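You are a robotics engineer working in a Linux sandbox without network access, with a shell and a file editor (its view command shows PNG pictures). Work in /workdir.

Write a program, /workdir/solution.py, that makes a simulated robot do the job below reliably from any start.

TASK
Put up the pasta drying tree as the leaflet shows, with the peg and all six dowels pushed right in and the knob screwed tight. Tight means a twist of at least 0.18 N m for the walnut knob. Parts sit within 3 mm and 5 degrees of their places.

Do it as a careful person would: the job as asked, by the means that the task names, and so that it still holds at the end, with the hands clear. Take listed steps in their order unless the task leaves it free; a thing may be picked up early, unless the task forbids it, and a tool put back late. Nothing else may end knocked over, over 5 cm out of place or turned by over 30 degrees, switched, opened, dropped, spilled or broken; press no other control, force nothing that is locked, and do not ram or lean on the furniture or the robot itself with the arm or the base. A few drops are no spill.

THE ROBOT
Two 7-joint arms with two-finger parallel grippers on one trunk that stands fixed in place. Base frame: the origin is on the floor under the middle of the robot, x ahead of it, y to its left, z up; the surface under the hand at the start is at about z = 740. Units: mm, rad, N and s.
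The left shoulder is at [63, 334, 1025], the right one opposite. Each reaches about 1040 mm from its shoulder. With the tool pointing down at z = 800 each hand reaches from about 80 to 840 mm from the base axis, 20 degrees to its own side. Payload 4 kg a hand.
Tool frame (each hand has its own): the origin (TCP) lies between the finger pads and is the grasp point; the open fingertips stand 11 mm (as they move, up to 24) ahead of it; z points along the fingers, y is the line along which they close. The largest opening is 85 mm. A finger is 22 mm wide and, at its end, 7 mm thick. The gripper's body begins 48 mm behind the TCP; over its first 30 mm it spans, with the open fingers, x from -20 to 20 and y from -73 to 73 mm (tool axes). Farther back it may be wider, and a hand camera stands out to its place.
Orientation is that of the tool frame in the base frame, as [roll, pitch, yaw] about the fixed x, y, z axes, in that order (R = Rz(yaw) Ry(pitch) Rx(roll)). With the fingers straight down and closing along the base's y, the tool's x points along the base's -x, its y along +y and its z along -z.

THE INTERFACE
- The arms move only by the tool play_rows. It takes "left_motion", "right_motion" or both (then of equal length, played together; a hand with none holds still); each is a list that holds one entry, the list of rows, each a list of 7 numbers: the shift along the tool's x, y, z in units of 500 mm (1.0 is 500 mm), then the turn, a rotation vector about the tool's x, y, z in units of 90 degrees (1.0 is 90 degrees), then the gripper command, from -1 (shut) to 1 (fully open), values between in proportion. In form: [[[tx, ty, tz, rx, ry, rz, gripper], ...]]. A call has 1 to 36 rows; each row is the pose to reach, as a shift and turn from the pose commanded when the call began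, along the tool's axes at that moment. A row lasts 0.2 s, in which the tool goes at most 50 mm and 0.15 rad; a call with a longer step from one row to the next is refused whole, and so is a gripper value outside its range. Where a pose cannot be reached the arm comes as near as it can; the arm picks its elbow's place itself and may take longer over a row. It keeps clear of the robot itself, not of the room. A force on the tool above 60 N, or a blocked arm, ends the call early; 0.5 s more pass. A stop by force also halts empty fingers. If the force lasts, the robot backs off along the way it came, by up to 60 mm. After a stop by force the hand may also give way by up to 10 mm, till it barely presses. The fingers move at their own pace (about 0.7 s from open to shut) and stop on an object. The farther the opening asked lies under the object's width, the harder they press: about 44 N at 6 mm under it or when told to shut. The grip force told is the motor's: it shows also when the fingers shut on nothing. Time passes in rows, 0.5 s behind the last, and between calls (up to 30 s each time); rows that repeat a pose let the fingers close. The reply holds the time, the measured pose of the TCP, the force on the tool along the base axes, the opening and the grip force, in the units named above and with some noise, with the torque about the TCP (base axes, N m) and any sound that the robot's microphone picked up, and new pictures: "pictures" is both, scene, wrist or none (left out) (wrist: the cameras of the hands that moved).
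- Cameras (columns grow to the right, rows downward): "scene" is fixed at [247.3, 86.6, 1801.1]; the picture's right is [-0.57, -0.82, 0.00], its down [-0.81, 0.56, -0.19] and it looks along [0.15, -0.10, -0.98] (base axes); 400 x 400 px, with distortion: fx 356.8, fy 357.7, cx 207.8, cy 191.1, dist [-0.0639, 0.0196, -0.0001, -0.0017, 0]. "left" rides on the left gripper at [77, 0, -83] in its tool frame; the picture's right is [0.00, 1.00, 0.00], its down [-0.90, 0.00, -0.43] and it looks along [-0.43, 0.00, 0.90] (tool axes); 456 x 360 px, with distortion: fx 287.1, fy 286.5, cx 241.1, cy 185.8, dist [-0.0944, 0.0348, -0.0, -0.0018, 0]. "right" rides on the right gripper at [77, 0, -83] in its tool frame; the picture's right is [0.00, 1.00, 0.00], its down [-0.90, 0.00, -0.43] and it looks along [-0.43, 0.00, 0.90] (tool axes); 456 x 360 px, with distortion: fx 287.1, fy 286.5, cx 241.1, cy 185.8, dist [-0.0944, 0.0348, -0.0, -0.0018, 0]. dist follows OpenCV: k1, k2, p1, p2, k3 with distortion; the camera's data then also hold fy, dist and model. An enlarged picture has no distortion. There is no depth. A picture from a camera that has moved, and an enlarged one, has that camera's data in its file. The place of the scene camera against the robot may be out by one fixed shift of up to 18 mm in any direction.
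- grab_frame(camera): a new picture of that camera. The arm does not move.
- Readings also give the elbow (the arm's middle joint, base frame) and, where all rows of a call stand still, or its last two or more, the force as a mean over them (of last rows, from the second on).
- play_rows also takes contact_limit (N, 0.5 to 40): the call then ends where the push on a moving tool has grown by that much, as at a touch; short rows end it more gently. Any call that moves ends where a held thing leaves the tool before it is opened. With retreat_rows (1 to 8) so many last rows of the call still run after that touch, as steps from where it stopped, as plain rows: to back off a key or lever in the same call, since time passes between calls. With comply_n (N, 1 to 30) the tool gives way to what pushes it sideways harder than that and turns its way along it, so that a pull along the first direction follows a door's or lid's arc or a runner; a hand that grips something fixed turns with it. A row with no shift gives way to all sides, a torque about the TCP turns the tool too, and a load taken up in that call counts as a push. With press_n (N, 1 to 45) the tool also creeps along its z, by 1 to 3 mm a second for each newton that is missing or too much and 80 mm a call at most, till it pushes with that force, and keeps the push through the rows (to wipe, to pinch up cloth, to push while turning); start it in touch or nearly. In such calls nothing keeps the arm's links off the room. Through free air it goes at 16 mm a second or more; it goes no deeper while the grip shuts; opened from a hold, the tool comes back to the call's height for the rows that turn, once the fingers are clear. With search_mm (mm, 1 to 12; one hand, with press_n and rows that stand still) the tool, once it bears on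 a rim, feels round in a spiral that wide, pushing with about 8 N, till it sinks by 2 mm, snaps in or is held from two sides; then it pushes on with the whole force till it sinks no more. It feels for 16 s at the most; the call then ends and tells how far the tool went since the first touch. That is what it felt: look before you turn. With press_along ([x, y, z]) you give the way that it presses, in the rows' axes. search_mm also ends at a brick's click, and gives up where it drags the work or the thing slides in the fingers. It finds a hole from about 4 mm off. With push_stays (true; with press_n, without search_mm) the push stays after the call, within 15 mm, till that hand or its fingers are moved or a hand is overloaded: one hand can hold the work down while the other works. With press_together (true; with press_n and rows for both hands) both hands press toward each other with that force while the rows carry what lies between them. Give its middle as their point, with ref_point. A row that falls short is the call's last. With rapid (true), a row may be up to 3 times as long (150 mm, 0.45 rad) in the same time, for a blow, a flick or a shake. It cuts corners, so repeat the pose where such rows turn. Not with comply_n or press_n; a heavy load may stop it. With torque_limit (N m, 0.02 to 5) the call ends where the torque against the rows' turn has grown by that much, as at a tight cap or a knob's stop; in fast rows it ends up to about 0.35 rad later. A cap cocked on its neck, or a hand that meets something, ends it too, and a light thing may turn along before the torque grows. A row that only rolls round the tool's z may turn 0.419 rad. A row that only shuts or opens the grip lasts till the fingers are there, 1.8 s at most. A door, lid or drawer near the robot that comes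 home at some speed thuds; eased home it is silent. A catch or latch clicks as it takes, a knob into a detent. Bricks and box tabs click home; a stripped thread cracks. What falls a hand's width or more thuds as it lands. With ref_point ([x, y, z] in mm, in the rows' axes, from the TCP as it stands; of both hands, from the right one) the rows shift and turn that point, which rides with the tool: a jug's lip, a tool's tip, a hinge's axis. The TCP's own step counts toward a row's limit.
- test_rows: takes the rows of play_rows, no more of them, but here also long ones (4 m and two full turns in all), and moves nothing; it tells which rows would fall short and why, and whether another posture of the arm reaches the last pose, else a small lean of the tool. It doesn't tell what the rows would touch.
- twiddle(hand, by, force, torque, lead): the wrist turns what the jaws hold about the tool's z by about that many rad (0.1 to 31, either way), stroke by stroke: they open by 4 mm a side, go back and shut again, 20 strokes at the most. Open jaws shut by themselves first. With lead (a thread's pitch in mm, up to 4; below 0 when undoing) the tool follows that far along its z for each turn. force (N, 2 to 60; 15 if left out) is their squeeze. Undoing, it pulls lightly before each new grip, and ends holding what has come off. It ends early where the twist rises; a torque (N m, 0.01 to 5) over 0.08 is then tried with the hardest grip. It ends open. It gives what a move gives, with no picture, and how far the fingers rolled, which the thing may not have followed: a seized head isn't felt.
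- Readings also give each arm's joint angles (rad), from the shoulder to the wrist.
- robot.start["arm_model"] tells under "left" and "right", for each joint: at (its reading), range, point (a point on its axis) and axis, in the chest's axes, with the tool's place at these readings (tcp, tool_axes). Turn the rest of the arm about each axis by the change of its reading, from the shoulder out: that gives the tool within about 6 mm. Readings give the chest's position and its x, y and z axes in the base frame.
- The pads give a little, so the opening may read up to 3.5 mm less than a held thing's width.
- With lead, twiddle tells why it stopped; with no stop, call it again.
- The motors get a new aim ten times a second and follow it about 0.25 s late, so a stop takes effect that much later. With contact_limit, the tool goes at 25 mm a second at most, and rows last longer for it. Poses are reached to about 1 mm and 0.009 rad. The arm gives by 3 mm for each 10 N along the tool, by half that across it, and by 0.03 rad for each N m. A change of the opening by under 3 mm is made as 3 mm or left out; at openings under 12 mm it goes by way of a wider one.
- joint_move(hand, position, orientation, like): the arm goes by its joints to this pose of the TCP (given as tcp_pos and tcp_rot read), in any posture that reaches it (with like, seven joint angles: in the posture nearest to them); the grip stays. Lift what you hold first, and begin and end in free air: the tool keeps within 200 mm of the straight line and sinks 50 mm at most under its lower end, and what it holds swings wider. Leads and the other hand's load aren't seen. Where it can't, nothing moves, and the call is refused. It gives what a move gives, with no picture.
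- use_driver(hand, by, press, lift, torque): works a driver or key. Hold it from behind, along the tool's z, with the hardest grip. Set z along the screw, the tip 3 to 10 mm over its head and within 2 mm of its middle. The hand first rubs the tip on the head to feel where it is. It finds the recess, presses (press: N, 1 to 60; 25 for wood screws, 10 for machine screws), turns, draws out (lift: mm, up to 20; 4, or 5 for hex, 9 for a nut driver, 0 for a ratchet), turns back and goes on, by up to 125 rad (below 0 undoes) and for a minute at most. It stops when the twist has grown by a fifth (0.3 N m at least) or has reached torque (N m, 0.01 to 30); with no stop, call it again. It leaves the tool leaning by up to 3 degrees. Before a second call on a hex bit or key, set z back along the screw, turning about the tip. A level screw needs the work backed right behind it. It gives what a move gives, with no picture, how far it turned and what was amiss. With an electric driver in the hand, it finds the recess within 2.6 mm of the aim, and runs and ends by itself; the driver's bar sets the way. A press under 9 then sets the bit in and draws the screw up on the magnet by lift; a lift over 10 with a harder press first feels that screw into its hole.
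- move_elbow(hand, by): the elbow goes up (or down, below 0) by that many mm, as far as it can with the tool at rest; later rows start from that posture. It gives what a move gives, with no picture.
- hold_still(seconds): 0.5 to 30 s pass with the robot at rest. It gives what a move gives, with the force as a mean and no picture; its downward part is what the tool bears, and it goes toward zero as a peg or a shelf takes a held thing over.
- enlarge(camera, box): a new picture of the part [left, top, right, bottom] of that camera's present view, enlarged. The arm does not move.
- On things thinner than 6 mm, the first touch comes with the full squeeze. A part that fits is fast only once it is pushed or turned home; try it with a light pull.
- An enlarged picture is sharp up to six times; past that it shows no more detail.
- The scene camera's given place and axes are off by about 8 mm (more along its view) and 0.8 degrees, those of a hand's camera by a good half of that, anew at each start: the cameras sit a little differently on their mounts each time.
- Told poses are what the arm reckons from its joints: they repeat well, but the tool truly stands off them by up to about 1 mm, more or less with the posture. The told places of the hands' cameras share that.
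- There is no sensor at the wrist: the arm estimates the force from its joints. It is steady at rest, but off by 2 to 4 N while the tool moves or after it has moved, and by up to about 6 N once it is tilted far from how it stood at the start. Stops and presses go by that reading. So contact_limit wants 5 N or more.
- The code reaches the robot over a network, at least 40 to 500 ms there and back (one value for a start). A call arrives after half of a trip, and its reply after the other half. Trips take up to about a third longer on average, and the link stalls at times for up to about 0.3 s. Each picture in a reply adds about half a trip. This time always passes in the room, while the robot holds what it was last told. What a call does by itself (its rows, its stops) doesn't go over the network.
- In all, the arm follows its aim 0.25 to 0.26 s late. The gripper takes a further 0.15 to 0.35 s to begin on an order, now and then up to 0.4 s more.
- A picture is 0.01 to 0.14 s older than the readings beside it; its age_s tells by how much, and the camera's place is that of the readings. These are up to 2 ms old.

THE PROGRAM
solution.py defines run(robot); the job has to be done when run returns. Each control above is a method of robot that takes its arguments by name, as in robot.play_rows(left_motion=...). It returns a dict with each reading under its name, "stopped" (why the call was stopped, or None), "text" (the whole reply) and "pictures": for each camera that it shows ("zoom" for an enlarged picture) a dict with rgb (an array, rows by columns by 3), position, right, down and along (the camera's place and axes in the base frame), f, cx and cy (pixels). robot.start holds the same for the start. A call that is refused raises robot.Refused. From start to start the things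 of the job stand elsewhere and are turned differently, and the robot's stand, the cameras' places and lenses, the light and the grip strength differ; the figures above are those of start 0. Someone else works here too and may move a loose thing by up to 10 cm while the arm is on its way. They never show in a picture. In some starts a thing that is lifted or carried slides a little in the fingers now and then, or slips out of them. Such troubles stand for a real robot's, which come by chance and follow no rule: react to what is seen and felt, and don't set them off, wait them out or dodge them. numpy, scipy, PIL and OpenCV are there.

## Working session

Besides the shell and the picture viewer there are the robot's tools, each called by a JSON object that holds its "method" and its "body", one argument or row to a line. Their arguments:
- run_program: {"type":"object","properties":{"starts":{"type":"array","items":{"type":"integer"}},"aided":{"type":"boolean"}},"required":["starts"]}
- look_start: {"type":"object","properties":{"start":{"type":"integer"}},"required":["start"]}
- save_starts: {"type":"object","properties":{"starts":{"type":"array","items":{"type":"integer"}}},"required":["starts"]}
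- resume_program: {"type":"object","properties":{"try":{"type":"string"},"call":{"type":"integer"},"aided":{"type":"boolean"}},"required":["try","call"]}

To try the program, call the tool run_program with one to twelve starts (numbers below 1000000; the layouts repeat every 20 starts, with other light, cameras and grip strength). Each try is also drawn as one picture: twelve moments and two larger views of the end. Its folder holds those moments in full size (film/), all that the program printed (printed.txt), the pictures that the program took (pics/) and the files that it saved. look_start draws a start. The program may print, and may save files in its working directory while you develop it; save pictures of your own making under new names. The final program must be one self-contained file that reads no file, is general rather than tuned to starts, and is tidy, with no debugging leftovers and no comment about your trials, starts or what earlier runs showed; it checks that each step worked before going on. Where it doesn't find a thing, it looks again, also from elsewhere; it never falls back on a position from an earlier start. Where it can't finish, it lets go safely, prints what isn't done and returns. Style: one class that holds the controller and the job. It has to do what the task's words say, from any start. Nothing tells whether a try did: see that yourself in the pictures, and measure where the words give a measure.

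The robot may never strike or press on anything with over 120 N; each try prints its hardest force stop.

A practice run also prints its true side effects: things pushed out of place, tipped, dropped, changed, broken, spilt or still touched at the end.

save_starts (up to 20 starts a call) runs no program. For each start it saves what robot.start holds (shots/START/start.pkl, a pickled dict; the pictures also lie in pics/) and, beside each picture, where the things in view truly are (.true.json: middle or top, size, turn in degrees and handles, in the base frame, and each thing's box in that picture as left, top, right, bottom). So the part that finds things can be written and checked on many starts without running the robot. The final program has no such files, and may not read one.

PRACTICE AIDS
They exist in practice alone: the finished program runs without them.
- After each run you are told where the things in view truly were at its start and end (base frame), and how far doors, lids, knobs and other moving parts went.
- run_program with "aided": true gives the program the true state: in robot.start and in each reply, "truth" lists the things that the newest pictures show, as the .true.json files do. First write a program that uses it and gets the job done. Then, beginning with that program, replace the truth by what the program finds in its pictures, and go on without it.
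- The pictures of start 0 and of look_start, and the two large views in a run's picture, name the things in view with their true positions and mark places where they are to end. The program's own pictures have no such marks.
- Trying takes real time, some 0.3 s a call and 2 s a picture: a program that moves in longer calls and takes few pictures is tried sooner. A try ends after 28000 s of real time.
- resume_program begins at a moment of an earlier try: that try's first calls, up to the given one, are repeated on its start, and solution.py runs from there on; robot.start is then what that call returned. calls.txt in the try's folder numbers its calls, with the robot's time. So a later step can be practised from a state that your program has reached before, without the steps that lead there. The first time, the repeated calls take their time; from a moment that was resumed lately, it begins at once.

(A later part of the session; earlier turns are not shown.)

```bash
cd /workdir && sed -n 1,420p src/b_job.py
```

```text
# ---------------------------------------------------------------- the job

OTHER = {"left": "right", "right": "left"}
PARK = {"left": shift(290, 420, 1130) @ facing(120), "right": shift(290, -440, 1130) @ facing(-120)}
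LOOKOUTS = {hand: [shift(x, y, 1110) @ facing(heading, tilt) for x, y, heading, tilt in places] for hand, places in {
    "left": [(480, 330, 90, -14), (540, 230, 180, -28), (390, 250, 180, -14), (500, 180, 90, -14),
             (520, 420, 90, -14), (480, -20, 90, -14), (470, 330, 0, -12)],
    "right": [(390, -170, 180, -14), (540, -170, 180, -28), (450, -60, 0, -12), (560, -330, -90, -14),
              (400, -360, 180, -14), (500, -20, -90, -14), (450, -320, 0, -12)]}.items()}
EXITS = [(0, 0, 0), (50, 0, 0), (120, 0, 0), (0, 130, 0), (200, 0, 0), (80, 150, 0), (300, 0, 0), (150, 0, 0.2),
         (150, 0, -0.3)]
TRUNK = ball_chain((-30, 0, 600), (-30, 0, 1100), 150)
STACK = ["foot", "post", "peg", "head", "knob"]
DOWELS = [f"dowel {k}" for k in range(1, 7)]
ON_TABLE = [3, 3, 0.7, 0.004, 0.004, 0.1]
IN_FINGERS = np.array([2.5, 0.6, 2.5, 0.008, 0.06, 0.008])
TREE_SPOT, PEG_HEADING, DOWEL_SIDE = np.array([470.0, -10.0]), 115.0, 105.0
ABOVE_DOWELS = grip(shift(z=19.3), 90, 0, 58, 0)
KNOB_TWIST, HARD_PUSH = 0.27, 45
GOOD_FIT, SURE_FIT = 0.4, 0.58
LOST_TOUCH = "left the tool"


def family(name):
    return name.split()[0]


def kind(name):
    return PARTS[family(name)]


class DryingTree:
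    """The controller and the job. A step that goes wrong raises RuntimeError, and is then tried anew."""

    def __init__(self, robot):
        self.robot, self.reading = robot, robot.start
        self.lens, self.mount, self.table_tone = {}, {}, {}
        for hand in SIDE:
            picture = robot.start["pictures"][hand]
            axes = Rotation.from_matrix(np.c_[picture["right"], picture["down"], picture["along"]]).as_matrix()
            self.mount[hand] = inv(self.tool(hand)) @ frame(picture["position"], axes)
            self.lens[hand] = picture["f"], np.array([picture["cx"], picture["cy"]])
        self.asked = {hand: 85.0 for hand in SIDE}
        self.load = {hand: None for hand in SIDE}
        self.where, self.doubts = {}, {}
        self.tree = []
        self.backdrop = cKDTree([[2000.0, 0, 0]])
        self.way_out = {}
        self.pending = None
        self.upset = set()
        self.balks = []

    # ------------------------------------------------------------ readings and plain moves

    def tool(self, hand):
        axes = Rotation.from_euler("xyz", self.reading[f"{hand}_tcp_rot"]).as_matrix()
        return frame(self.reading[f"{hand}_tcp_pos"], axes)

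    def joints(self, hand):
        return np.array(self.reading[f"{hand}_joint angles"])

    def opening(self, hand):
        return self.reading[f"{hand}_opening"]

    def force(self, hand):
        return np.array(self.reading[f"{hand}_wrist_force"])

    def order(self, control, **arguments):
        """Makes a call, keeps track of what the hands carry, and tells why the call stopped early, if it did."""
        self.reading = getattr(self.robot, control)(**arguments)
        stopped = self.reading["stopped"] or ""
        for hand, load in self.load.items():
            if load:
                self.where[load.name] = self.tool(hand) @ load.pose
                if LOST_TOUCH in stopped or abs(self.opening(hand) - load.width) > 4.5:
                    self.check_load(hand)
        return stopped

    def check_load(self, hand):
        """Lets the fingers settle, and makes sure that they still hold their part as before."""
        load, self.load[hand] = self.load[hand], None
        self.order("hold_still", seconds=1.5)
        if self.opening(hand) < 2.5:
            self.upset.add(family(load.name))
            del self.where[load.name]
            raise RuntimeError(f"the {load.name} has left the fingers")
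        self.load[hand], before, load.width = load, load.width, self.opening(hand)
        if abs(load.width - before) > 4.5:
            raise RuntimeError(f"the {load.name} has slid in the fingers")

    def motion(self, hand, rows):
        """A hand's argument for rows of shifts (mm) and turns (rad) in its tool's axes."""
        rows = np.c_[np.array(rows) / ([500] * 3 + [np.pi / 2] * 3), [self.asked[hand] / 42.5 - 1] * len(rows)]
        return {f"{hand}_motion": [rows.tolist()]}

    def play(self, hand, rows, **options):
        return self.order("play_rows", **self.motion(hand, rows), **options)

    def glide(self, hand, pose, step=25.0, **options):
        """Goes straight to a pose."""
        change = inv(self.tool(hand)) @ pose
        row = np.r_[change[:3, 3], rotvec(change)]
        count = min(35, int(max(norm(row[:3]) / step, norm(row[3:]) / 0.1)) + 1)
        stopped = self.play(hand, np.minimum(np.arange(1, count + 2) / count, 1)[:, None] * row, **options)
        return self.glide(hand, pose, step, **options) if LOST_TOUCH in stopped else stopped

    def set_fingers(self, hand, opening):
        self.asked[hand] = min(opening, 85.0)
        self.play(hand, np.zeros((2, 6)))

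    # ------------------------------------------------------------ planned moves

    def wall(self):
        """How far to the left the arm may go."""
        return max(590, self.where["rest"][1, 3] + 300 if "rest" in self.where else 0)

    def posture(self, hand, pose, near=None):
        """The most comfortable joint angles for a pose, with their cost; None if it is out of reach."""
        found = []
        for swivel in range(-15, 80, 10):
            for joints, elbow in inverse(hand, pose, swivel):
                strain = np.clip(0.5 - (JOINT_RANGE - abs(joints)), 0, None)
                if strain.max() < 0.42:
                    cost = (((swivel - 25) / 60) ** 2 + 8 * strain @ strain + 5 * max(0.7 - abs(joints[3]), 0)
                            + 3 * max(0.4 - abs(joints[5]), 0) + max(elbow[1] + 100 - self.wall(), 0) / 10
                            + 1.5 * max(abs(joints[4]) - 1.5, 0))
                    cost += 0 if near is None else 0.5 * ((joints - near) ** 2).sum()
                    found.append(Record(joints=joints, cost=cost))
        return min(found, key=lambda p: p.cost, default=None)

    def arm_balls(self, hand, joints, opening, tool=None):
        reckoned, elbow, wrist = forward(hand, joints)
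        tool, balls = reckoned if tool is None else tool, hand_balls(opening)
        balls[:, :3] = moved(tool, balls[:, :3])
        balls = [balls, ball_chain((shoulder(hand) + elbow) / 2, elbow, 58), ball_chain(elbow, wrist, 52)]
        if self.load[hand]:
            skin = moved(tool @ self.load[hand].pose, kind(self.load[hand].name).skin)
            balls.append(np.c_[skin, np.zeros(len(skin))])
        return np.vstack(balls)

    def room(self, hand, bodies, skip=()):
        """The clearance of each of these sets of balls from all that is known, up to 60 mm."""
        balls = np.vstack(bodies)
        points, radii = balls[:, :3], balls[:, 3]
        gaps = np.min([points[:, 2] - TABLE, self.wall() - points[:, 1], 1000 - points[:, 0]], 0)
        clouds = [(EYE, self.backdrop)]
        carried = self.load[hand].name if self.load[hand] else None
        clouds += [(pose, kind(name).cloud) for name, pose in self.where.items() if name not in (carried, *skip)]
        for pose, cloud in clouds:
            gaps = np.minimum(gaps, cloud.query(moved(inv(pose), points), distance_upper_bound=120)[0])
        other = OTHER[hand]
        near = np.vstack([TRUNK, self.arm_balls(other, self.joints(other), self.opening(other), self.tool(other))])
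        gaps = np.minimum(gaps, (cdist(points, near[:, :3]) - near[:, 3]).min(1)) - radii
        return np.minimum(np.minimum.reduceat(gaps, np.cumsum([0] + [len(b) for b in bodies[:-1]])), 60)

    def burden(self, hand, poses, opening, skip=()):
        """How awkward these poses are for an arm; infinite if one is out of reach or touches something."""
        first = self.posture(hand, poses[0])
        postures = [first] + [first and self.posture(hand, pose, first.joints) for pose in poses[1:]]
        if None in postures:
            return np.inf
        room = self.room(hand, [self.arm_balls(hand, p.joints, opening) for p in postures], skip)
        return np.inf if room.min() < 0.5 else np.mean([p.cost for p in postures]) + 3 / room.min()

    def slack(self, hand, postures):
        """By how much a path through these joint angles keeps its distance; the ends may be closer, but the
        last must be free."""
        bodies, error = [], self.tool(hand)[:3, 3] - forward(hand, postures[0])[0][:3, 3]
        for a, b in zip(postures[:-1], postures[1:]):
            leg = np.linspace(a, b, int(abs(b - a).max() / 0.07) + 6)
            tools = [frame(e) @ forward(hand, joints)[0] for joints, e in zip(leg, np.linspace(error, 0, len(leg)))]
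            heights, error = np.array(tools)[:, 2, 3], 0 * error
            if heights.min() < heights[[0, -1]].min() - 40:
                return -np.inf
            bodies += [self.arm_balls(hand, joints, self.opening(hand), tool) for joints, tool in zip(leg, tools)]
        room = self.room(hand, bodies)
        track = np.array([body[0, :3] for body in bodies])
        from_ends = [room[k] - 3 + 0.12 * norm(track - track[k], axis=1) for k in (0, -1)]
        return (room - np.min([*from_ends, 0 * room + 22], 0)).min() if room[-1] > -2 else -np.inf

    def routes(self, hand, pose):
        """Free ways to a pose, as lists of stops with their joint angles, the plainest first."""
        start, goal, spare = self.tool(hand), self.posture(hand, pose), []
        exits = [[[shift(*inwards * (shoulder(hand) - end[:3, 3])[:2], up) @ end @ shift(z=-back)] * (up + back > 0)
                  for up, back, inwards in EXITS] for end in (start, pose)]
        for end, ways in zip((start, pose), exits) if len(self.tree) > 3 else ():
            aside = turn("z", bearing(end[:3, 3] - self.middle("foot")))[:3, 0]
            ways += [[frame(far * aside + up * UP) @ end] for far, up in ((90, 20), (170, 40))]
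        routes = [exits[0][a] + exits[1][b] + [pose] for a, b in sorted(np.ndindex(*map(len, exits)), key=sum)]
        lifted = [route for route in routes if len(route) == 3]
        routes += [[a, between(a, b, 0.5), b, c] for a, b, c in lifted] + [[a, PARK[hand], b, c] for a, b, c in lifted]
        upright = frame(start[:3, 3] + 30 * UP) @ facing(bearing(-start[:3, 0]))
        routes += [[upright, *last, pose] for last in exits[1]]
        for route in routes if goal else []:
            postures = [self.posture(hand, stop, goal.joints if gap(stop, pose)[1] < 1 else self.joints(hand))
                        for stop in route[:-1]] + [goal]
            if None not in postures and all(abs(p.joints[3]) > 0.62 for p in postures[:-1]):
                postures = [self.joints(hand)] + [p.joints for p in postures]
                stops = [(stop if joints is b else forward(hand, joints)[0], joints)
                         for a, b, stop in zip(postures, postures[1:], route) for joints in stages(hand, a, b)]
                slack = self.slack(hand, postures)
                if slack >= 0 and len(stops) == len(route):
                    yield stops
                elif slack > -14:
                    spare.append((len(stops) - min(slack, 0), stops))
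        if goal and min(start[2, 3], pose[2, 3]) > 1090 and not self.load[hand]:
            yield [(pose, goal.joints)]
        yield from (stops for _, stops in sorted(spare, key=lambda option: option[0]))

    def jump(self, hand, pose, joints, splits=2):
        """Moves by the joints, in shorter stages if need be; tells whether the arm agreed to."""
        try:
            stopped = self.order("joint_move", hand=hand, position=pose[:3, 3].tolist(), like=joints.tolist(),
                                 orientation=Rotation.from_matrix(pose[:3, :3]).as_euler("xyz").tolist())
        except self.robot.Refused:
            halfway = (self.joints(hand) + joints) / 2
            return (splits > 0 and self.slack(hand, [self.joints(hand), joints]) > -8
                    and self.jump(hand, forward(hand, halfway)[0], halfway, splits - 1)
                    and self.jump(hand, pose, joints, splits - 1))
        if stopped and LOST_TOUCH not in stopped:
            raise RuntimeError(f"the {hand} hand was stopped on its way: {stopped}")
        return not stopped

    def travel(self, hand, pose):
        """Goes to a pose by the joints, over whatever is in the way."""
        for _ in range(4):
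            start = self.tool(hand)
            if max(gap(start, pose)) < 2:
                return
            for route in islice(self.routes(hand, pose), 12):
                if all(self.jump(hand, *stop) for stop in route):
                    return
                if max(gap(start, self.tool(hand))) > 2:
                    break
            else:
                break
        if self.load[hand]:
            self.balks.append((hand, self.load[hand].origin @ inv(self.load[hand].pose)))
        raise RuntimeError(f"the {hand} hand finds no free way")

    def park(self, hand):
        self.travel(hand, PARK[hand])

    # ------------------------------------------------------------ seeing

    def look(self, hand, points=None):
        """A picture of a hand's camera, enlarged on these points."""
        self.order("hold_still", seconds=0.5)
        tool, size = self.tool(hand), np.array([WIDTH, HEIGHT])
        view = Record(hand=hand, tool=tool, camera=tool @ self.mount[hand], f=self.lens[hand][0],
                      centre=self.lens[hand][1], fingers=placed(fingers(self.opening(hand)), tool))
        box = np.r_[0, 0, size]
        if points is not None:
            uv = np.clip(pixels(view, points), 0, size)
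            span = np.clip(((np.ptp(uv, axis=0) + 24) / size).max(), 0.2, 1) * size
            corner = np.clip((uv.min(0) + uv.max(0) - span) / 2, 0, size - span)
            box = np.r_[corner, corner + span]
        picture = self.robot.enlarge(camera=hand, box=box.round().astype(int).tolist())["pictures"]["zoom"]
        rgb = np.zeros((HEIGHT, WIDTH, 3), np.float32)
        rgb[:picture["rgb"].shape[0], :picture["rgb"].shape[1]] = picture["rgb"][:HEIGHT, :WIDTH]
        view.f, view.centre = picture["f"], np.array([picture["cx"], picture["cy"]])
        view.smooth, view.tones = cv2.GaussianBlur(rgb, (0, 0), 0.7), tones(rgb)
        view.blind = grown(silhouette(view, view.fingers), 11)
        if hand not in self.table_tone:
            ground = on_level(view, np.dstack(np.meshgrid(range(WIDTH), range(HEIGHT))), TABLE)
            self.table_tone[hand] = np.median(view.tones[~view.blind & (abs(ground[..., 0] - 500) < 140)], 0)
        view.tones -= self.table_tone[hand]
        return view

    def body(self, name):
        return placed(kind(name).shape, self.where[name])

    def surroundings(self, name, view):
        """What may hide a part in a view."""
        other = OTHER[view.hand]
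        near = [n for n, pose in self.where.items()
                if n not in (name, "rest") and (n in self.tree or any(x and x.name == n for x in self.load.values()))]
        return [self.body(n) for n in near] + [placed(fingers(self.opening(other)), self.tool(other))]

    def refit(self, name, view, spread, pivot, starts=None, earlier=(), least=GOOD_FIT):
        """Measures a part anew, near where it is thought to be; tells how well it fitted, 0 if it was not there."""
        found = max((fit(kind(name).shape, [view, *earlier], start, spread, pivot, self.surroundings(name, view))
                     for start in starts or [self.where[name]]), key=lambda result: result.support)
        if found.score < least:
            return 0
        self.where[name] = found.pose
        return found.score

    def middle(self, name):
        return moved(self.where[name], kind(name).middle)

    def sightings(self, view, name):
        """The patches of a picture that look like a loose part, each with its likely poses."""
        part, found, fallen = kind(name), [], self.fallen(name)
        patches = strands if fallen and part is kind("dowel") else lumps if part.colour == "walnut" else blobs
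        rest = material(view, "wood") & (part is kind("dowel") or fallen)
        ground = material(view, "table") | material(view, "marble") | view.blind | rest
        tree = silhouette(view, [s for n in self.tree[1:] if name != "foot" for s in self.body(n)])
        for strictness in (0, 1, -1):
            for blob in patches(view, material(view, part.colour, strictness), TABLE + 16):
                if (blob.whole and blob.middle[0] > 180 and part.length[0] < blob.length < part.length[1]
                        and part.width[0] * (0.5 if fallen else 1) < blob.width < part.width[1]
                        and self.backdrop.query(np.linspace(blob.middle, view.camera[:3, 3], 40))[0].min() > 20
                        and tree[blob.patch].mean() < 0.3
                        and all((blob.patch & other.patch).sum() < 0.4 * blob.patch.sum() for other in found)):
                    around = grown(blob.patch, 15) & ~grown(blob.patch, 7)
                    blob.guesses = guesses(view, blob, part, part.lies if fallen else part.lies[:1],
                                           TABLE + 16 * (rest[around].mean() > 0.15))
                    if ground[around].mean() > 0.6 and blob.guesses[0].overlap > 0.5:
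                        found.append(blob)
        return sorted(found, key=lambda blob: -blob.guesses[0].overlap)

    def fallen(self, name):
        """Whether a mishap may have left parts of this kind lying anyhow."""
        return family(name) in self.upset and name != "foot"

    def settle(self, name, views, blob):
        """The pose of the part behind a patch in the first of these views, however it has come to rest."""
        part, found = kind(name), []
        spread = np.r_[3, 3, 3, [6 / max(part.length[0], 30)] * 2, 0.15 if name == "head" else 0.001]

        def best(starts, spread):
            return max((fit(part.shape, views, start, spread, start @ frame(part.middle),
                            self.surroundings(name, views[0])) for start in starts), key=lambda result: result.support)

        for floor in (0, 10, 20, 28):
            for guess in guesses(views[0], blob, part, part.lies, TABLE + floor)[:9]:
                body = placed(part.shape, guess.pose)
                filled = [material(view, part.colour, -1)[drawn(view, body)] for view in views]
                found.append((np.concatenate(filled).mean(), guess.pose))
        pose = best([pose for _, pose in sorted(found, key=lambda option: -option[0])[:14]], spread).pose
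        return best([pose @ double for double in part.doubles], spread / 2)

    def study(self, hand, names):
        """Looks from three sides at those of these parts that may have fallen, and notes just how they lie.
        Tells which of them it could not make out."""
        names = [name for name in names if self.fallen(name)]
        unsure, stops = set(names), [shift(-35, -45), shift(-35, 45), shift(x=15)]
        for name in names:
            pose = self.vantage(hand, name, stops) if name in unsure else None
            if pose is None:
                continue
            part, middle, views = kind(name), self.middle(name), []
            self.travel(hand, pose @ stops[0])
            for stop in stops:
                self.glide(hand, pose @ stop)
                views.insert(0, self.look(hand, middle + (part.length[1] / 2 + 10) * COMPASS))
            first, blobs_seen = max(((view, self.sightings(view, name)) for view in views), key=lambda s: len(s[1]))
            for blob in blobs_seen:
                found = self.settle(name, [first, *(view for view in views if view is not first)], blob)
                apart = {n: part.cloud.query(moved(inv(self.where[n]) @ found.pose, part.skin))[0].mean()
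                         for n in names if kind(n) is part}
                nearest = min(apart, key=apart.get)
                if found.score > GOOD_FIT and apart[nearest] < 25:
                    self.where[nearest] = found.pose
                    unsure.discard(nearest)
        return unsure

    def vantage(self, hand, name, stops):
        """A free pose, with these stops round it, from which a loose part is in sight; None if there is none."""
        self.set_fingers(hand, 85)
        distance = max(1.5 * kind(name).length[1], 270)
        poses = [(self.burden(hand, [pose @ stop for stop in stops], 85) + more / 100 + abs(tilt + 15) / 30, pose)
                 for more, heading, tilt in product((0, 70, 150), range(0, 360, 45), (-30, -15, 0, 15))
                 for pose in [self.viewpoint(hand, self.middle(name), heading, tilt, distance + more)]]
        poses = [pose for cost, pose in sorted(poses, key=lambda option: option[0]) if cost < np.inf]
        return next((pose for pose in poses if self.in_sight(hand, name, [pose @ stop for stop in stops])
                     and next(self.routes(hand, pose @ stops[0]), None)), None)

    def in_sight(self, hand, name, poses):
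        """Whether the tree leaves a camera's view of a part free at these poses of its hand."""
        rays = np.vstack([np.linspace(self.middle(name), (pose @ self.mount[hand])[:3, 3], 60) for pose in poses])
        return all(kind(n).cloud.query(moved(inv(self.where[n]), rays))[0].min() > 12 for n in self.tree[1:])

    def note_backdrop(self, view):
        """Takes pale things at the back, such as the leaflet, for walls that lean away from their near edges."""
        for blob in blobs(view, material(view, "marble"), TABLE):
            if blob.length > 200 or not blob.whole and blob.edge[:, 0].max() > 820:
                edge = blob.edge[(blob.edge[:, 0] > 600) & (blob.edge[:, 0] < 1000)]
                strips = edge[:, 1] // 12
                near = [edge[strips == strip][edge[strips == strip, 0].argmin()] for strip in set(strips)]
                wall = [(x + 0.45 * h, y, TABLE + h) for x, y in near for h in range(0, 290, 12)]
                self.backdrop = cKDTree(np.vstack([self.backdrop.data, *wall]))

    def note_parts(self, view, names):
        """Notes roughly where these loose parts lie; tells which of them were seen."""
        seen = set()
        for group in set(map(family, names)):
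            wanted = sorted(name for name in names if name.startswith(group))
            others = [self.middle(n) for n in self.where if n.startswith(group) and n not in wanted + self.tree]
            found = [b for b in self.sightings(view, group) if all(norm((b.middle - m)[:2]) > 20 for m in others)]
            for name, blob in zip(wanted, found):
                self.where[name] = blob.guesses[0].pose
                self.doubts[name] = [guess.pose for guess in blob.guesses[1:3]]
                seen.add(name)
        return seen

    def tour(self, hand, near=None):
        """Pictures from one lookout after another; if a point is given, those that look towards it come first."""
        def distance(lookout):
            return 0 if near is None else norm(moved(lookout @ self.mount[hand], [0, 0, 450])[:2] - near[:2])

        self.set_fingers(hand, 85)
        for lookout in sorted(LOOKOUTS[hand], key=distance):
            if next(self.routes(hand, lookout), None):
                self.travel(hand, lookout)
                yield self.look(hand)

    def search(self, hand, names, near=None):
        """Looks from one place after another till these loose parts are seen, and forgets those that are not.
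        A sighting that a closer look does not bear out counts only if no better one is had."""
        missing, glimpses = {name for name in names if name not in self.tree}, {}
        for count, view in enumerate(self.tour(hand, near) if missing else []):
            if not self.tree:
                self.note_backdrop(view)
            seen = self.note_parts(view, missing)
            unsure = self.study(hand, sorted(seen))
            glimpses.update({name: self.where[name] for name in unsure})
            missing -= seen - unsure
            if not missing and (count or near is not None):
```

```bash
cd /workdir && sed -n 420,820p src/b_job.py
```

```text
            if not missing and (count or near is not None):
                break
        self.where = {name: pose for name, pose in self.where.items() if name not in missing}
        self.where.update({name: pose for name, pose in glimpses.items() if name in missing})

    def survey(self):
        """Looks for all loose parts: with each hand for its own, and then for those that the other has missed."""
        for hand, names in (("left", ["rest", *DOWELS]), ("right", STACK)):
            self.search(hand, names)
            self.park(hand)
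        for hand, names in (("left", STACK), ("right", DOWELS)):
            self.search(hand, [name for name in names if name not in self.where])
            self.park(hand)

    def find(self, hand, name):
        """Looks for a part that is not where it was."""
        last = name if name in self.where else "foot"
        self.search(hand, ["rest", *DOWELS] if name in DOWELS else [name],
                    self.middle(last) if last in self.where else None)
        if name not in self.where:
            raise RuntimeError(f"the {name} is not to be seen")

    def viewpoint(self, hand, target, heading, tilt, distance):
        """The tool's pose that puts a point in the middle of the picture."""
        camera = facing(heading, tilt) @ self.mount[hand]
        return frame(target - distance * camera[:3, 2] - camera[:3, 3], facing(heading, tilt))

    def measure(self, hand, name):
        """Measures a loose part that is in view, roughly where it is thought to be."""
        part, middle = kind(name), self.middle(name)
        view = self.look(hand, np.vstack([extent(self.body(name)) + 18 * way for way in COMPASS]))
        starts = [self.where[name]]
        if not self.fallen(name):
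            starts += self.doubts.pop(name, [])
            starts += [guess.pose for blob in self.sightings(view, name) for guess in blob.guesses[:3]
                       if norm((blob.middle - middle)[:2]) < 18]
        self.refit(name, view, ON_TABLE, frame(middle), starts, least=0)
        starts = [self.where[name] @ double for double in part.doubles]
        return self.refit(name, view, ON_TABLE, frame(self.middle(name)), starts) and self.coloured(name, view)

    def coloured(self, name, view):
        """Whether the picture has the part's colour where the part is thought to be."""
        mask = drawn(view, self.body(name))
        return mask.any() and material(view, kind(name).colour, -1)[mask].mean() > 0.4

    def measure_foot(self, view):
        """Measures the bare foot in a view, with any heading; tells whether it was there."""
        pose = frame(self.where["foot"][:3, 3]) @ turn("z", bearing(self.where["foot"][:3, 0]))
        for spread in (12, 3):
            pose = fit(FOOT[:1], [view], pose, [spread, spread, spread, 0.008, 0.008, 0.001], pose).pose
        starts = [pose @ turn("z", angle) for angle in (0, 15, -15, 30)]
        found = max((fit(FOOT[:4], [view], start, [1.5, 1.5, 2, 0.01, 0.01, 0.12], start @ shift(z=26))
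                     for start in starts), key=lambda result: result.support)
        self.where["foot"] = found.pose
        return found.score > 0.6

    def calibrate(self, hand):
        """Looks at the foot from several sides. That gives the camera's true place on the hand, and the
        foot's pose with the way of its cross hole."""
        if "foot" not in self.where:
            self.find(hand, "foot")
        sights = []
        for heading, tilts in ((10, (15, 0)), (-70, (15, 0)), (-160, (-40, -25)), (-240, (5, -15, -30))):
            poses = [self.viewpoint(hand, self.middle("foot"), -heading * SIDE[hand], t, 240) for t in tilts]
            poses = [pose for pose in poses if self.burden(hand, [pose, shift(z=-15) @ pose], 85) < 2.5]
            if poses:
                self.travel(hand, poses[0])
                view = self.look(hand, extent(self.body("foot")))
                if not self.measure_foot(view):
                    del self.where["foot"]
                    raise RuntimeError("the foot is not where it was seen")
                sights.append((view, self.where["foot"]))

        def misfit(x):
            socket = shift(x[6], x[7], TABLE + 40) @ turn("z", x[8])
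            errors = [inv(socket) @ view.camera @ twist(x[:6]) @ inv(view.camera) @ pose @ shift(z=40)
                      for view, pose in sights]
            return np.concatenate([x[:3] / 25, x[3:6] * 40] + [np.r_[e[:3, 3], 100 * rotvec(e)] for e in errors])

        sights = [(view, pose @ min(SIXTHS, key=lambda s: gap(pose @ s, sights[-1][1])[1])) for view, pose in sights]
        while len(sights) > 2:
            last = sights[-1][1]
            solved = least_squares(misfit, np.r_[np.zeros(6), last[:2, 3], bearing(last[:3, 0])])
            errors = abs(solved.fun[6:]).reshape(-1, 6).max(1)
            if errors.max() < 1.3:
                break
            del sights[errors.argmax()]
        else:
            raise RuntimeError("the views of the foot disagree")
        hole = max(SIXTHS[:3], key=lambda s: sum(
            fit(FOOT, [view], pose @ s, [0.2, 0.2, 0.2, 0.002, 0.002, 0.005], pose).support for view, pose in sights))
        self.mount[hand] = self.mount[hand] @ twist(solved.x[:6])
        self.where["foot"] = shift(*solved.x[6:8], TABLE) @ turn("z", solved.x[8]) @ hole

    def move_tree(self, change):
        for name in self.tree:
            self.where[name] = change @ self.where[name]

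    def refit_tree(self, name, view, spread, pivot):
        """Measures one part of the tree anew; the others go with it."""
        before = self.where[name]
        if not self.refit(name, view, spread, frame(pivot)):
            raise RuntimeError(f"the {name} is not where it was")
        self.where[name], change = before, self.where[name] @ inv(before)
        self.move_tree(change)

    def find_tree(self):
        """Measures the tree anew from high above, wherever it stands and however it is turned."""
        hand, before = "right", self.where["foot"]
        shape = [s for name in self.tree for s in placed(self.body(name), inv(before))]
        for wide in self.tour(hand, self.middle("foot")):
            pose = frame(disc(wide, material(wide, "marble"), TABLE + 26, 80) - self.middle("foot")) @ before
            uv = pixels(wide, extent(placed(FOOT, pose)))
            if (uv < 0).any() or (uv > [WIDTH, HEIGHT]).any() or norm((wide.camera - pose)[:2, 3]) < 90:
                continue
            close = self.look(hand, extent(placed(FOOT, pose)))
            pose = fit(FOOT[:1], [close], pose, [6, 6, 1, 0.004, 0.004, 0.001], pose).pose
            found = max((fit(shape, [wide, close], pose @ turn("z", angle), [1, 1, 0.7, 0.003, 0.003, 0.08], pose)
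                         for angle in range(0, 360, 15)),
                        key=lambda result: result.support - 0.5 * min(gap(result.pose, before)[1], 60))
            if found.score > GOOD_FIT:
                self.move_tree(shift(*found.pose[:2, 3], TABLE) @ turn("z", bearing(found.pose[:3, 0])) @ inv(before))
                return self.park(hand)
        raise RuntimeError("the foot is not to be seen")

    # ------------------------------------------------------------ handling

    def pick(self, hand, name, ends, grips):
        """Takes a loose part with one of these grips that also suits one of its end poses.
        Grips that have failed are noted as balks and not tried again."""
        for attempt in range(7):
            if name not in self.where:
                self.find(hand, name)
            hold = self.choose_grip(hand, name, ends, grips)
            if not hold:
                raise RuntimeError(f"there is no way to grip the {name}")
            self.set_fingers(hand, hold.opening)
            if not next(self.routes(hand, shift(z=60) @ self.where[name] @ hold.pose), None):
                self.balks.append((hand, self.where[name] @ hold.pose))
                continue
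            self.travel(hand, shift(z=60) @ self.where[name] @ hold.pose)
            if not self.measure(hand, name):
                self.upset.update([family(name)] if attempt else [])
                self.find(hand, name)
                continue
            hold = self.choose_grip(hand, name, ends, grips, near=self.tool(hand))
            if hold and gap(self.tool(hand), self.where[name] @ hold.pose)[1] < 25 and self.take(hand, name, hold):
                return
        raise RuntimeError(f"the {name} could not be taken")

    def take(self, hand, name, hold):
        """Comes down on a part, makes sure that it is still there, grips it and lifts it; tells whether that worked."""
        goal = self.where[name] @ hold.pose
        self.asked[hand], self.way_out[hand] = hold.opening, shift(z=45) @ goal
        self.glide(hand, shift(z=45) @ goal)
        self.glide(hand, goal, step=5, contact_limit=8)
        arrived = gap(self.tool(hand), goal)[0] < 4
        view = self.look(hand, extent(self.body(name)))
        there = self.refit(name, view, [1, 1, 0.7, 0.004, 0.004, 0.015], frame(self.middle(name)))
        if there and self.coloured(name, view):
            origin = self.where[name]
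            if arrived:
                if gap(self.tool(hand), origin @ hold.pose)[0] > 0.8:
                    self.glide(hand, origin @ hold.pose)
                self.set_fingers(hand, 0)
            if arrived and -4.5 < self.opening(hand) - hold.width < 2:
                self.load[hand] = Record(name=name, pose=inv(self.tool(hand)) @ origin, width=hold.width, origin=origin)
            else:
                self.set_fingers(hand, hold.opening)
                self.balks.append((hand, goal))
        self.glide(hand, shift(z=30 if self.load[hand] else 60) @ self.tool(hand))
        del self.way_out[hand]
        return self.load[hand] is not None

    def grip_options(self, hand, name, lie, grips):
        """The ways in which an arm can grip a part that lies so, the easiest first."""
        options = []
        for twin, hold in product(kind(name).twins, grips):
            tool = lie @ twin @ hold.pose
            if (abs(tool[2, 1]) < 0.25 and tool[2, 2] < -0.5
                    and all(max(gap(tool, pose)) > 4 for balked, pose in self.balks if balked == hand)):
                poses = [tool, shift(z=60) @ tool]
                cost, opening = min((self.burden(hand, poses, hold.width + play, [name]) + 6 / play, hold.width + play)
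                                    for play in (20, 11, 6))
                if cost < np.inf:
                    cost += hold.toll + min(self.burden(hand, [shift(z=z) @ tool for z in (150, 240)], opening), 3)
                    options.append(Record(**vars(hold), lie=lie @ twin, opening=opening, cost=cost))
        return sorted(options, key=lambda option: option.cost)

    def awkwardness(self, hand, name, hold, ends):
        """How awkward it is to bring a part in this grip to the easiest of its end poses."""
        return min(self.burden(hand, [shift(z=z) @ end @ hold.pose for z in (0, 25)], hold.width, [name, "foot"])
                   for end in ends)

    def choose_grip(self, hand, name, ends, grips, near=None):
        options = self.grip_options(hand, name, self.where[name], grips)
        for hold in options:
            hold.cost += self.awkwardness(hand, name, hold, ends)
            hold.cost += 0 if near is None else gap(hold.lie @ hold.pose, near)[1] / 30
        hold = min(options, key=lambda option: option.cost, default=None)
        if hold and hold.cost < np.inf:
            self.where[name] = hold.lie
            return hold

    def carry(self, hand, name, ends, grips):
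        """Moves a loose part to whichever of these poses suits the arm."""
        self.pick(hand, name, ends, grips)
        load = self.load[hand]
        ends = sorted(ends, key=lambda end: gap(end, load.origin)[1] / 200 + self.burden(
            hand, [shift(z=z) @ end @ inv(load.pose) for z in (3, 25)], load.width + 16))
        free = (end for end in ends if next(self.routes(hand, shift(z=25) @ end @ inv(load.pose)), None))
        self.put_down(hand, next(free, ends[0]))

    def free_places(self, hand, name, lie, grips, shun):
        """Poses of a part on the table, away from all else, in which a hand can take it; the best first."""
        part, places = kind(name), []
        if name == "post":
            lie = max((lie @ sixth for sixth in SIXTHS), key=lambda pose: pose[2, :3] @ self.where[name][2, :3])
        others = [moved(pose, kind(n).skin) for n, pose in self.where.items() if n != name]
        others = cKDTree(np.vstack([*others, *shun, self.backdrop.data]))

        def crowding(place):
            return (max(70 - others.query(moved(place, part.skin))[0].min(), 0) / 20
                    + norm((moved(place, part.middle) - self.middle(name))[:2]) / 400)

        for heading in range(0, 360, 30):
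            place = min((shift(x, y * SIDE[hand], TABLE) @ turn("z", heading) @ lie
                         for x in range(400, 601, 40) for y in range(60, 421, 40)), key=crowding)
            places += [(hold.cost + crowding(place), place) for hold in self.grip_options(hand, name, place, grips)[:1]]
        return [place for _, place in sorted(places, key=lambda option: option[0])]

    def relay(self, hand, name, grips, shun=()):
        """Lays a part at a free place, so turned that this hand can take it with one of these grips. If that
        can't be done in one go, a head or knob is laid on its side first, or the part on the other hand's side."""
        part = kind(name)
        righting = [hold for hold in part.spare if hold.pose[2, 2] < -0.5]
        on_side = [(hand, part.lies[1], righting)] if name in ("head", "knob") else []
        for taker, lie, holds in [(hand, part.lies[0], grips), *on_side, (OTHER[hand], part.lies[0], part.spare)]:
            places = self.free_places(taker, name, lie, holds, shun)
            for ends, carrier in product((places[:4], places[4:]), (hand, OTHER[hand])):
                if ends and self.choose_grip(carrier, name, ends, part.spare):
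                    self.park(OTHER[carrier])
                    self.carry(carrier, name, ends, part.spare)
                    self.study(carrier, [name])
                    return self.park(carrier)
        raise RuntimeError(f"there is no way to grip the {name}")

    def lies_ready(self, hand, name, grips):
        return any(hold.cost < 10 for hold in self.grip_options(hand, name, self.where[name], grips))

    def lay_ready(self, hand, name):
        """Makes sure that a part lies where and how a hand can grip it for its joint."""
        grips = kind(name).grips
        if name == "post":
            grips = [hold for hold in grips if self.awkwardness(hand, name, hold, self.seats(name)) < np.inf]
        if name not in self.where:
            self.find(hand, name)
        for _ in range(3):
            if not self.lies_ready(hand, name, grips):
                self.relay(hand, name, grips)

    def regard(self, hand, view):
        """Measures how the held part sits in the fingers, also if it has slid or rolled there."""
        load = self.load[hand]
        pivot = view.tool @ shift(z=fingertip(load.width) - 10)
        score = self.refit(load.name, view, IN_FINGERS, pivot)
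        if score < 0.75:
            starts = [pivot @ turn("y", angle) @ inv(pivot) @ self.where[load.name] @ slide
                      for angle in range(-21, 22, 7) for slide in SLIDES[:5]]
            least = max(score + 0.1, GOOD_FIT)
            score = self.refit(load.name, view, 2 * IN_FINGERS, pivot, starts, least=least) or score
        if score < (GOOD_FIT if load.name == "peg" else SURE_FIT):
            raise RuntimeError(f"the {load.name} is not to be seen in the fingers")
        load.pose = inv(view.tool) @ self.where[load.name]

    def let_go(self, hand):
        """Opens the fingers and draws them back."""
        width, self.load[hand] = self.opening(hand), None
        self.way_out[hand] = self.tool(hand) @ shift(z=-45)
        self.set_fingers(hand, width + 16)
        self.glide(hand, self.way_out.pop(hand))

    def put_down(self, hand, pose, height=25):
        goal = pose @ inv(self.load[hand].pose)
        if max(gap(self.tool(hand), shift(z=height) @ goal)) > 8:
            self.travel(hand, shift(z=height) @ goal)
        self.glide(hand, shift(z=height - 13) @ goal)
        self.glide(hand, shift(z=-0.5) @ goal, step=3, contact_limit=10)
        self.let_go(hand)

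    def hold_tree(self, hand, pose, width):
        """Comes along the fingers to this pose on the tree and grips it."""
        self.way_out[hand] = pose @ shift(z=-45)
        self.glide(hand, pose @ shift(z=-35))
        self.glide(hand, pose, step=5, contact_limit=8)
        if gap(self.tool(hand), pose)[0] < 4:
            self.set_fingers(hand, 0)
        if not -4.5 < self.opening(hand) - width < 2.5:
            raise RuntimeError(f"the {hand} hand has no hold on the tree")

    def free_hands(self):
        """Takes the hands out of the work, puts back what they hold, and parks them."""
        for hand in sorted(self.way_out, key=lambda h: not self.load[h]):
            if not self.load[hand]:
                self.set_fingers(hand, self.opening(hand) + 16)
            self.glide(hand, self.way_out.pop(hand), step=5, contact_limit=25)
        for hand in sorted(SIDE, key=lambda h: bool(self.load[h])):
            if self.load[hand]:
                self.put_down(hand, self.load[hand].origin, 75)
            above = [shift(z=z - self.tool(hand)[2, 3]) @ self.tool(hand) for z in (1110, 1050, 990)]
            above = [pose for pose in above if pose[2, 3] > self.tool(hand)[2, 3] + 10 and self.posture(hand, pose)]
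            if above:
                self.glide(hand, above[0])
            self.park(hand)

    # ------------------------------------------------------------ joining

    def mouths(self, name):
        """The frames of the holes that a part may go into, on its host; z is the way in."""
        if name == "post":
            return "foot", [half @ shift(z=66) @ FLIP for half in HALVES]
        if name == "peg":
            far = abs(wrapped(bearing(self.where["foot"][:3, 0]) - PEG_HEADING)) > 90
            return "foot", [HALVES[int(far)] @ shift(-15.5, 0, 47) @ ACROSS]
        if name == "head":
            return "post", [sixth @ shift(z=215.5) @ FLIP for sixth in SIXTHS]
        if name == "knob":
            return "head", [sixth @ shift(z=38) @ FLIP for sixth in SIXTHS]
        return "head", [self.face()]

    def face(self):
        """The mouth of the hole in the head that is being worked on. The holes are filled anticlockwise."""
        faces = [sixth @ shift(-29, 0, 13) @ ACROSS for sixth in SIXTHS]
        dowels = [moved(inv(self.where["head"]), self.middle(name)) for name in self.tree if name in DOWELS]
        if dowels:
            return faces[(round(bearing(-dowels[-1]) / 60) + (not self.pending)) % 6]
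        return min(faces, key=lambda face: abs(self.askew(face)))

    def askew(self, face, side=DOWEL_SIDE):
        """By how much the tree has to turn for this hole to look towards a side, by default the left hand's."""
        return wrapped(side - bearing(-(self.where["head"] @ face)[:3, 2]))

    def seats(self, name):
        host, mouths = self.mouths(name)
        return [self.where[host] @ mouth @ shift(z=kind(name).depth) @ inv(kind(name).lead) for mouth in mouths]

    def hole(self, joint):
        return self.where[joint.host] @ joint.mouth

    def depth(self, joint):
        return (inv(self.hole(joint)) @ self.where[joint.name] @ kind(joint.name).lead)[2, 3]

    def inserted(self, joint, depth):
        """The tool's pose that holds the part in line with its hole, at this depth."""
        return self.hole(joint) @ shift(z=depth) @ inv(self.load[joint.hand].pose @ kind(joint.name).lead)

    def watch(self, joint, back):
        """Measures the held part and its hole in one picture, which reaches so far back from the mouth."""
        hole = self.hole(joint)
        view = self.look(joint.hand, moved(hole, list(product((-24, 24), (-24, 24), (-back, 30)))))
        self.regard(joint.hand, view)
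        self.refit_tree(joint.host, view, [1.5, 1.5, 1, 0.006, 0.006, 0.03], hole[:3, 3])

    def bring(self, hand, name, standoff, aside=0.0):
        """Takes a part and brings it before its hole, a little aside so that the camera sees both."""
        self.pick(hand, name, self.seats(name), kind(name).grips)
        host, mouths = self.mouths(name)
        joints = [Record(hand=hand, name=name, host=host, mouth=mouth, standoff=standoff, aside=aside,
                         felt=False, force=0) for mouth in mouths]
        joint = min(joints, key=lambda j: self.burden(
            hand, [self.inserted(j, -standoff), self.inserted(j, kind(name).depth)], self.load[hand].width, self.tree))
        self.travel(hand, self.inserted(joint, -standoff - 15) @ shift(x=-aside))
        return joint

    def line_up(self, joint):
        hand, aside = joint.hand, shift(x=-joint.aside)
        for _ in range(4):
            self.glide(hand, self.inserted(joint, -joint.standoff) @ aside)
            self.watch(joint, joint.standoff + 40)
            distance, angle = gap(self.tool(hand), self.inserted(joint, -joint.standoff) @ aside)
            if distance < 3 and angle < 2:
                self.glide(hand, self.inserted(joint, -joint.standoff))
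                self.way_out[hand] = self.inserted(joint, -joint.standoff - 15)
                return
        raise RuntimeError(f"the {joint.name} does not come in line")

    def press(self, joint, force, **options):
        way = self.tool(joint.hand)[:3, :3].T @ self.hole(joint)[:3, 2]
        self.play(joint.hand, np.zeros((8, 6)), press_n=force, press_along=way.tolist(), **options)

    def push_in(self, joint, forces, least):
        """Pushes the held part into its hole, harder and harder, till it is seen to be home and the hand has gone
        that far too. It is let go if it is at least so deep."""
        hand, home = joint.hand, kind(joint.name).depth
        self.line_up(joint)
        mouth, way = self.inserted(joint, 0)[:3, 3], self.hole(joint)[:3, 2]
        self.glide(hand, self.inserted(joint, home + 2), step=3, contact_limit=forces[0] + 4)
        for force in (*forces, forces[-1]):
            self.press(joint, force)
            self.watch(joint, 50)
            gone = (self.tool(hand)[:3, 3] - mouth) @ way
```

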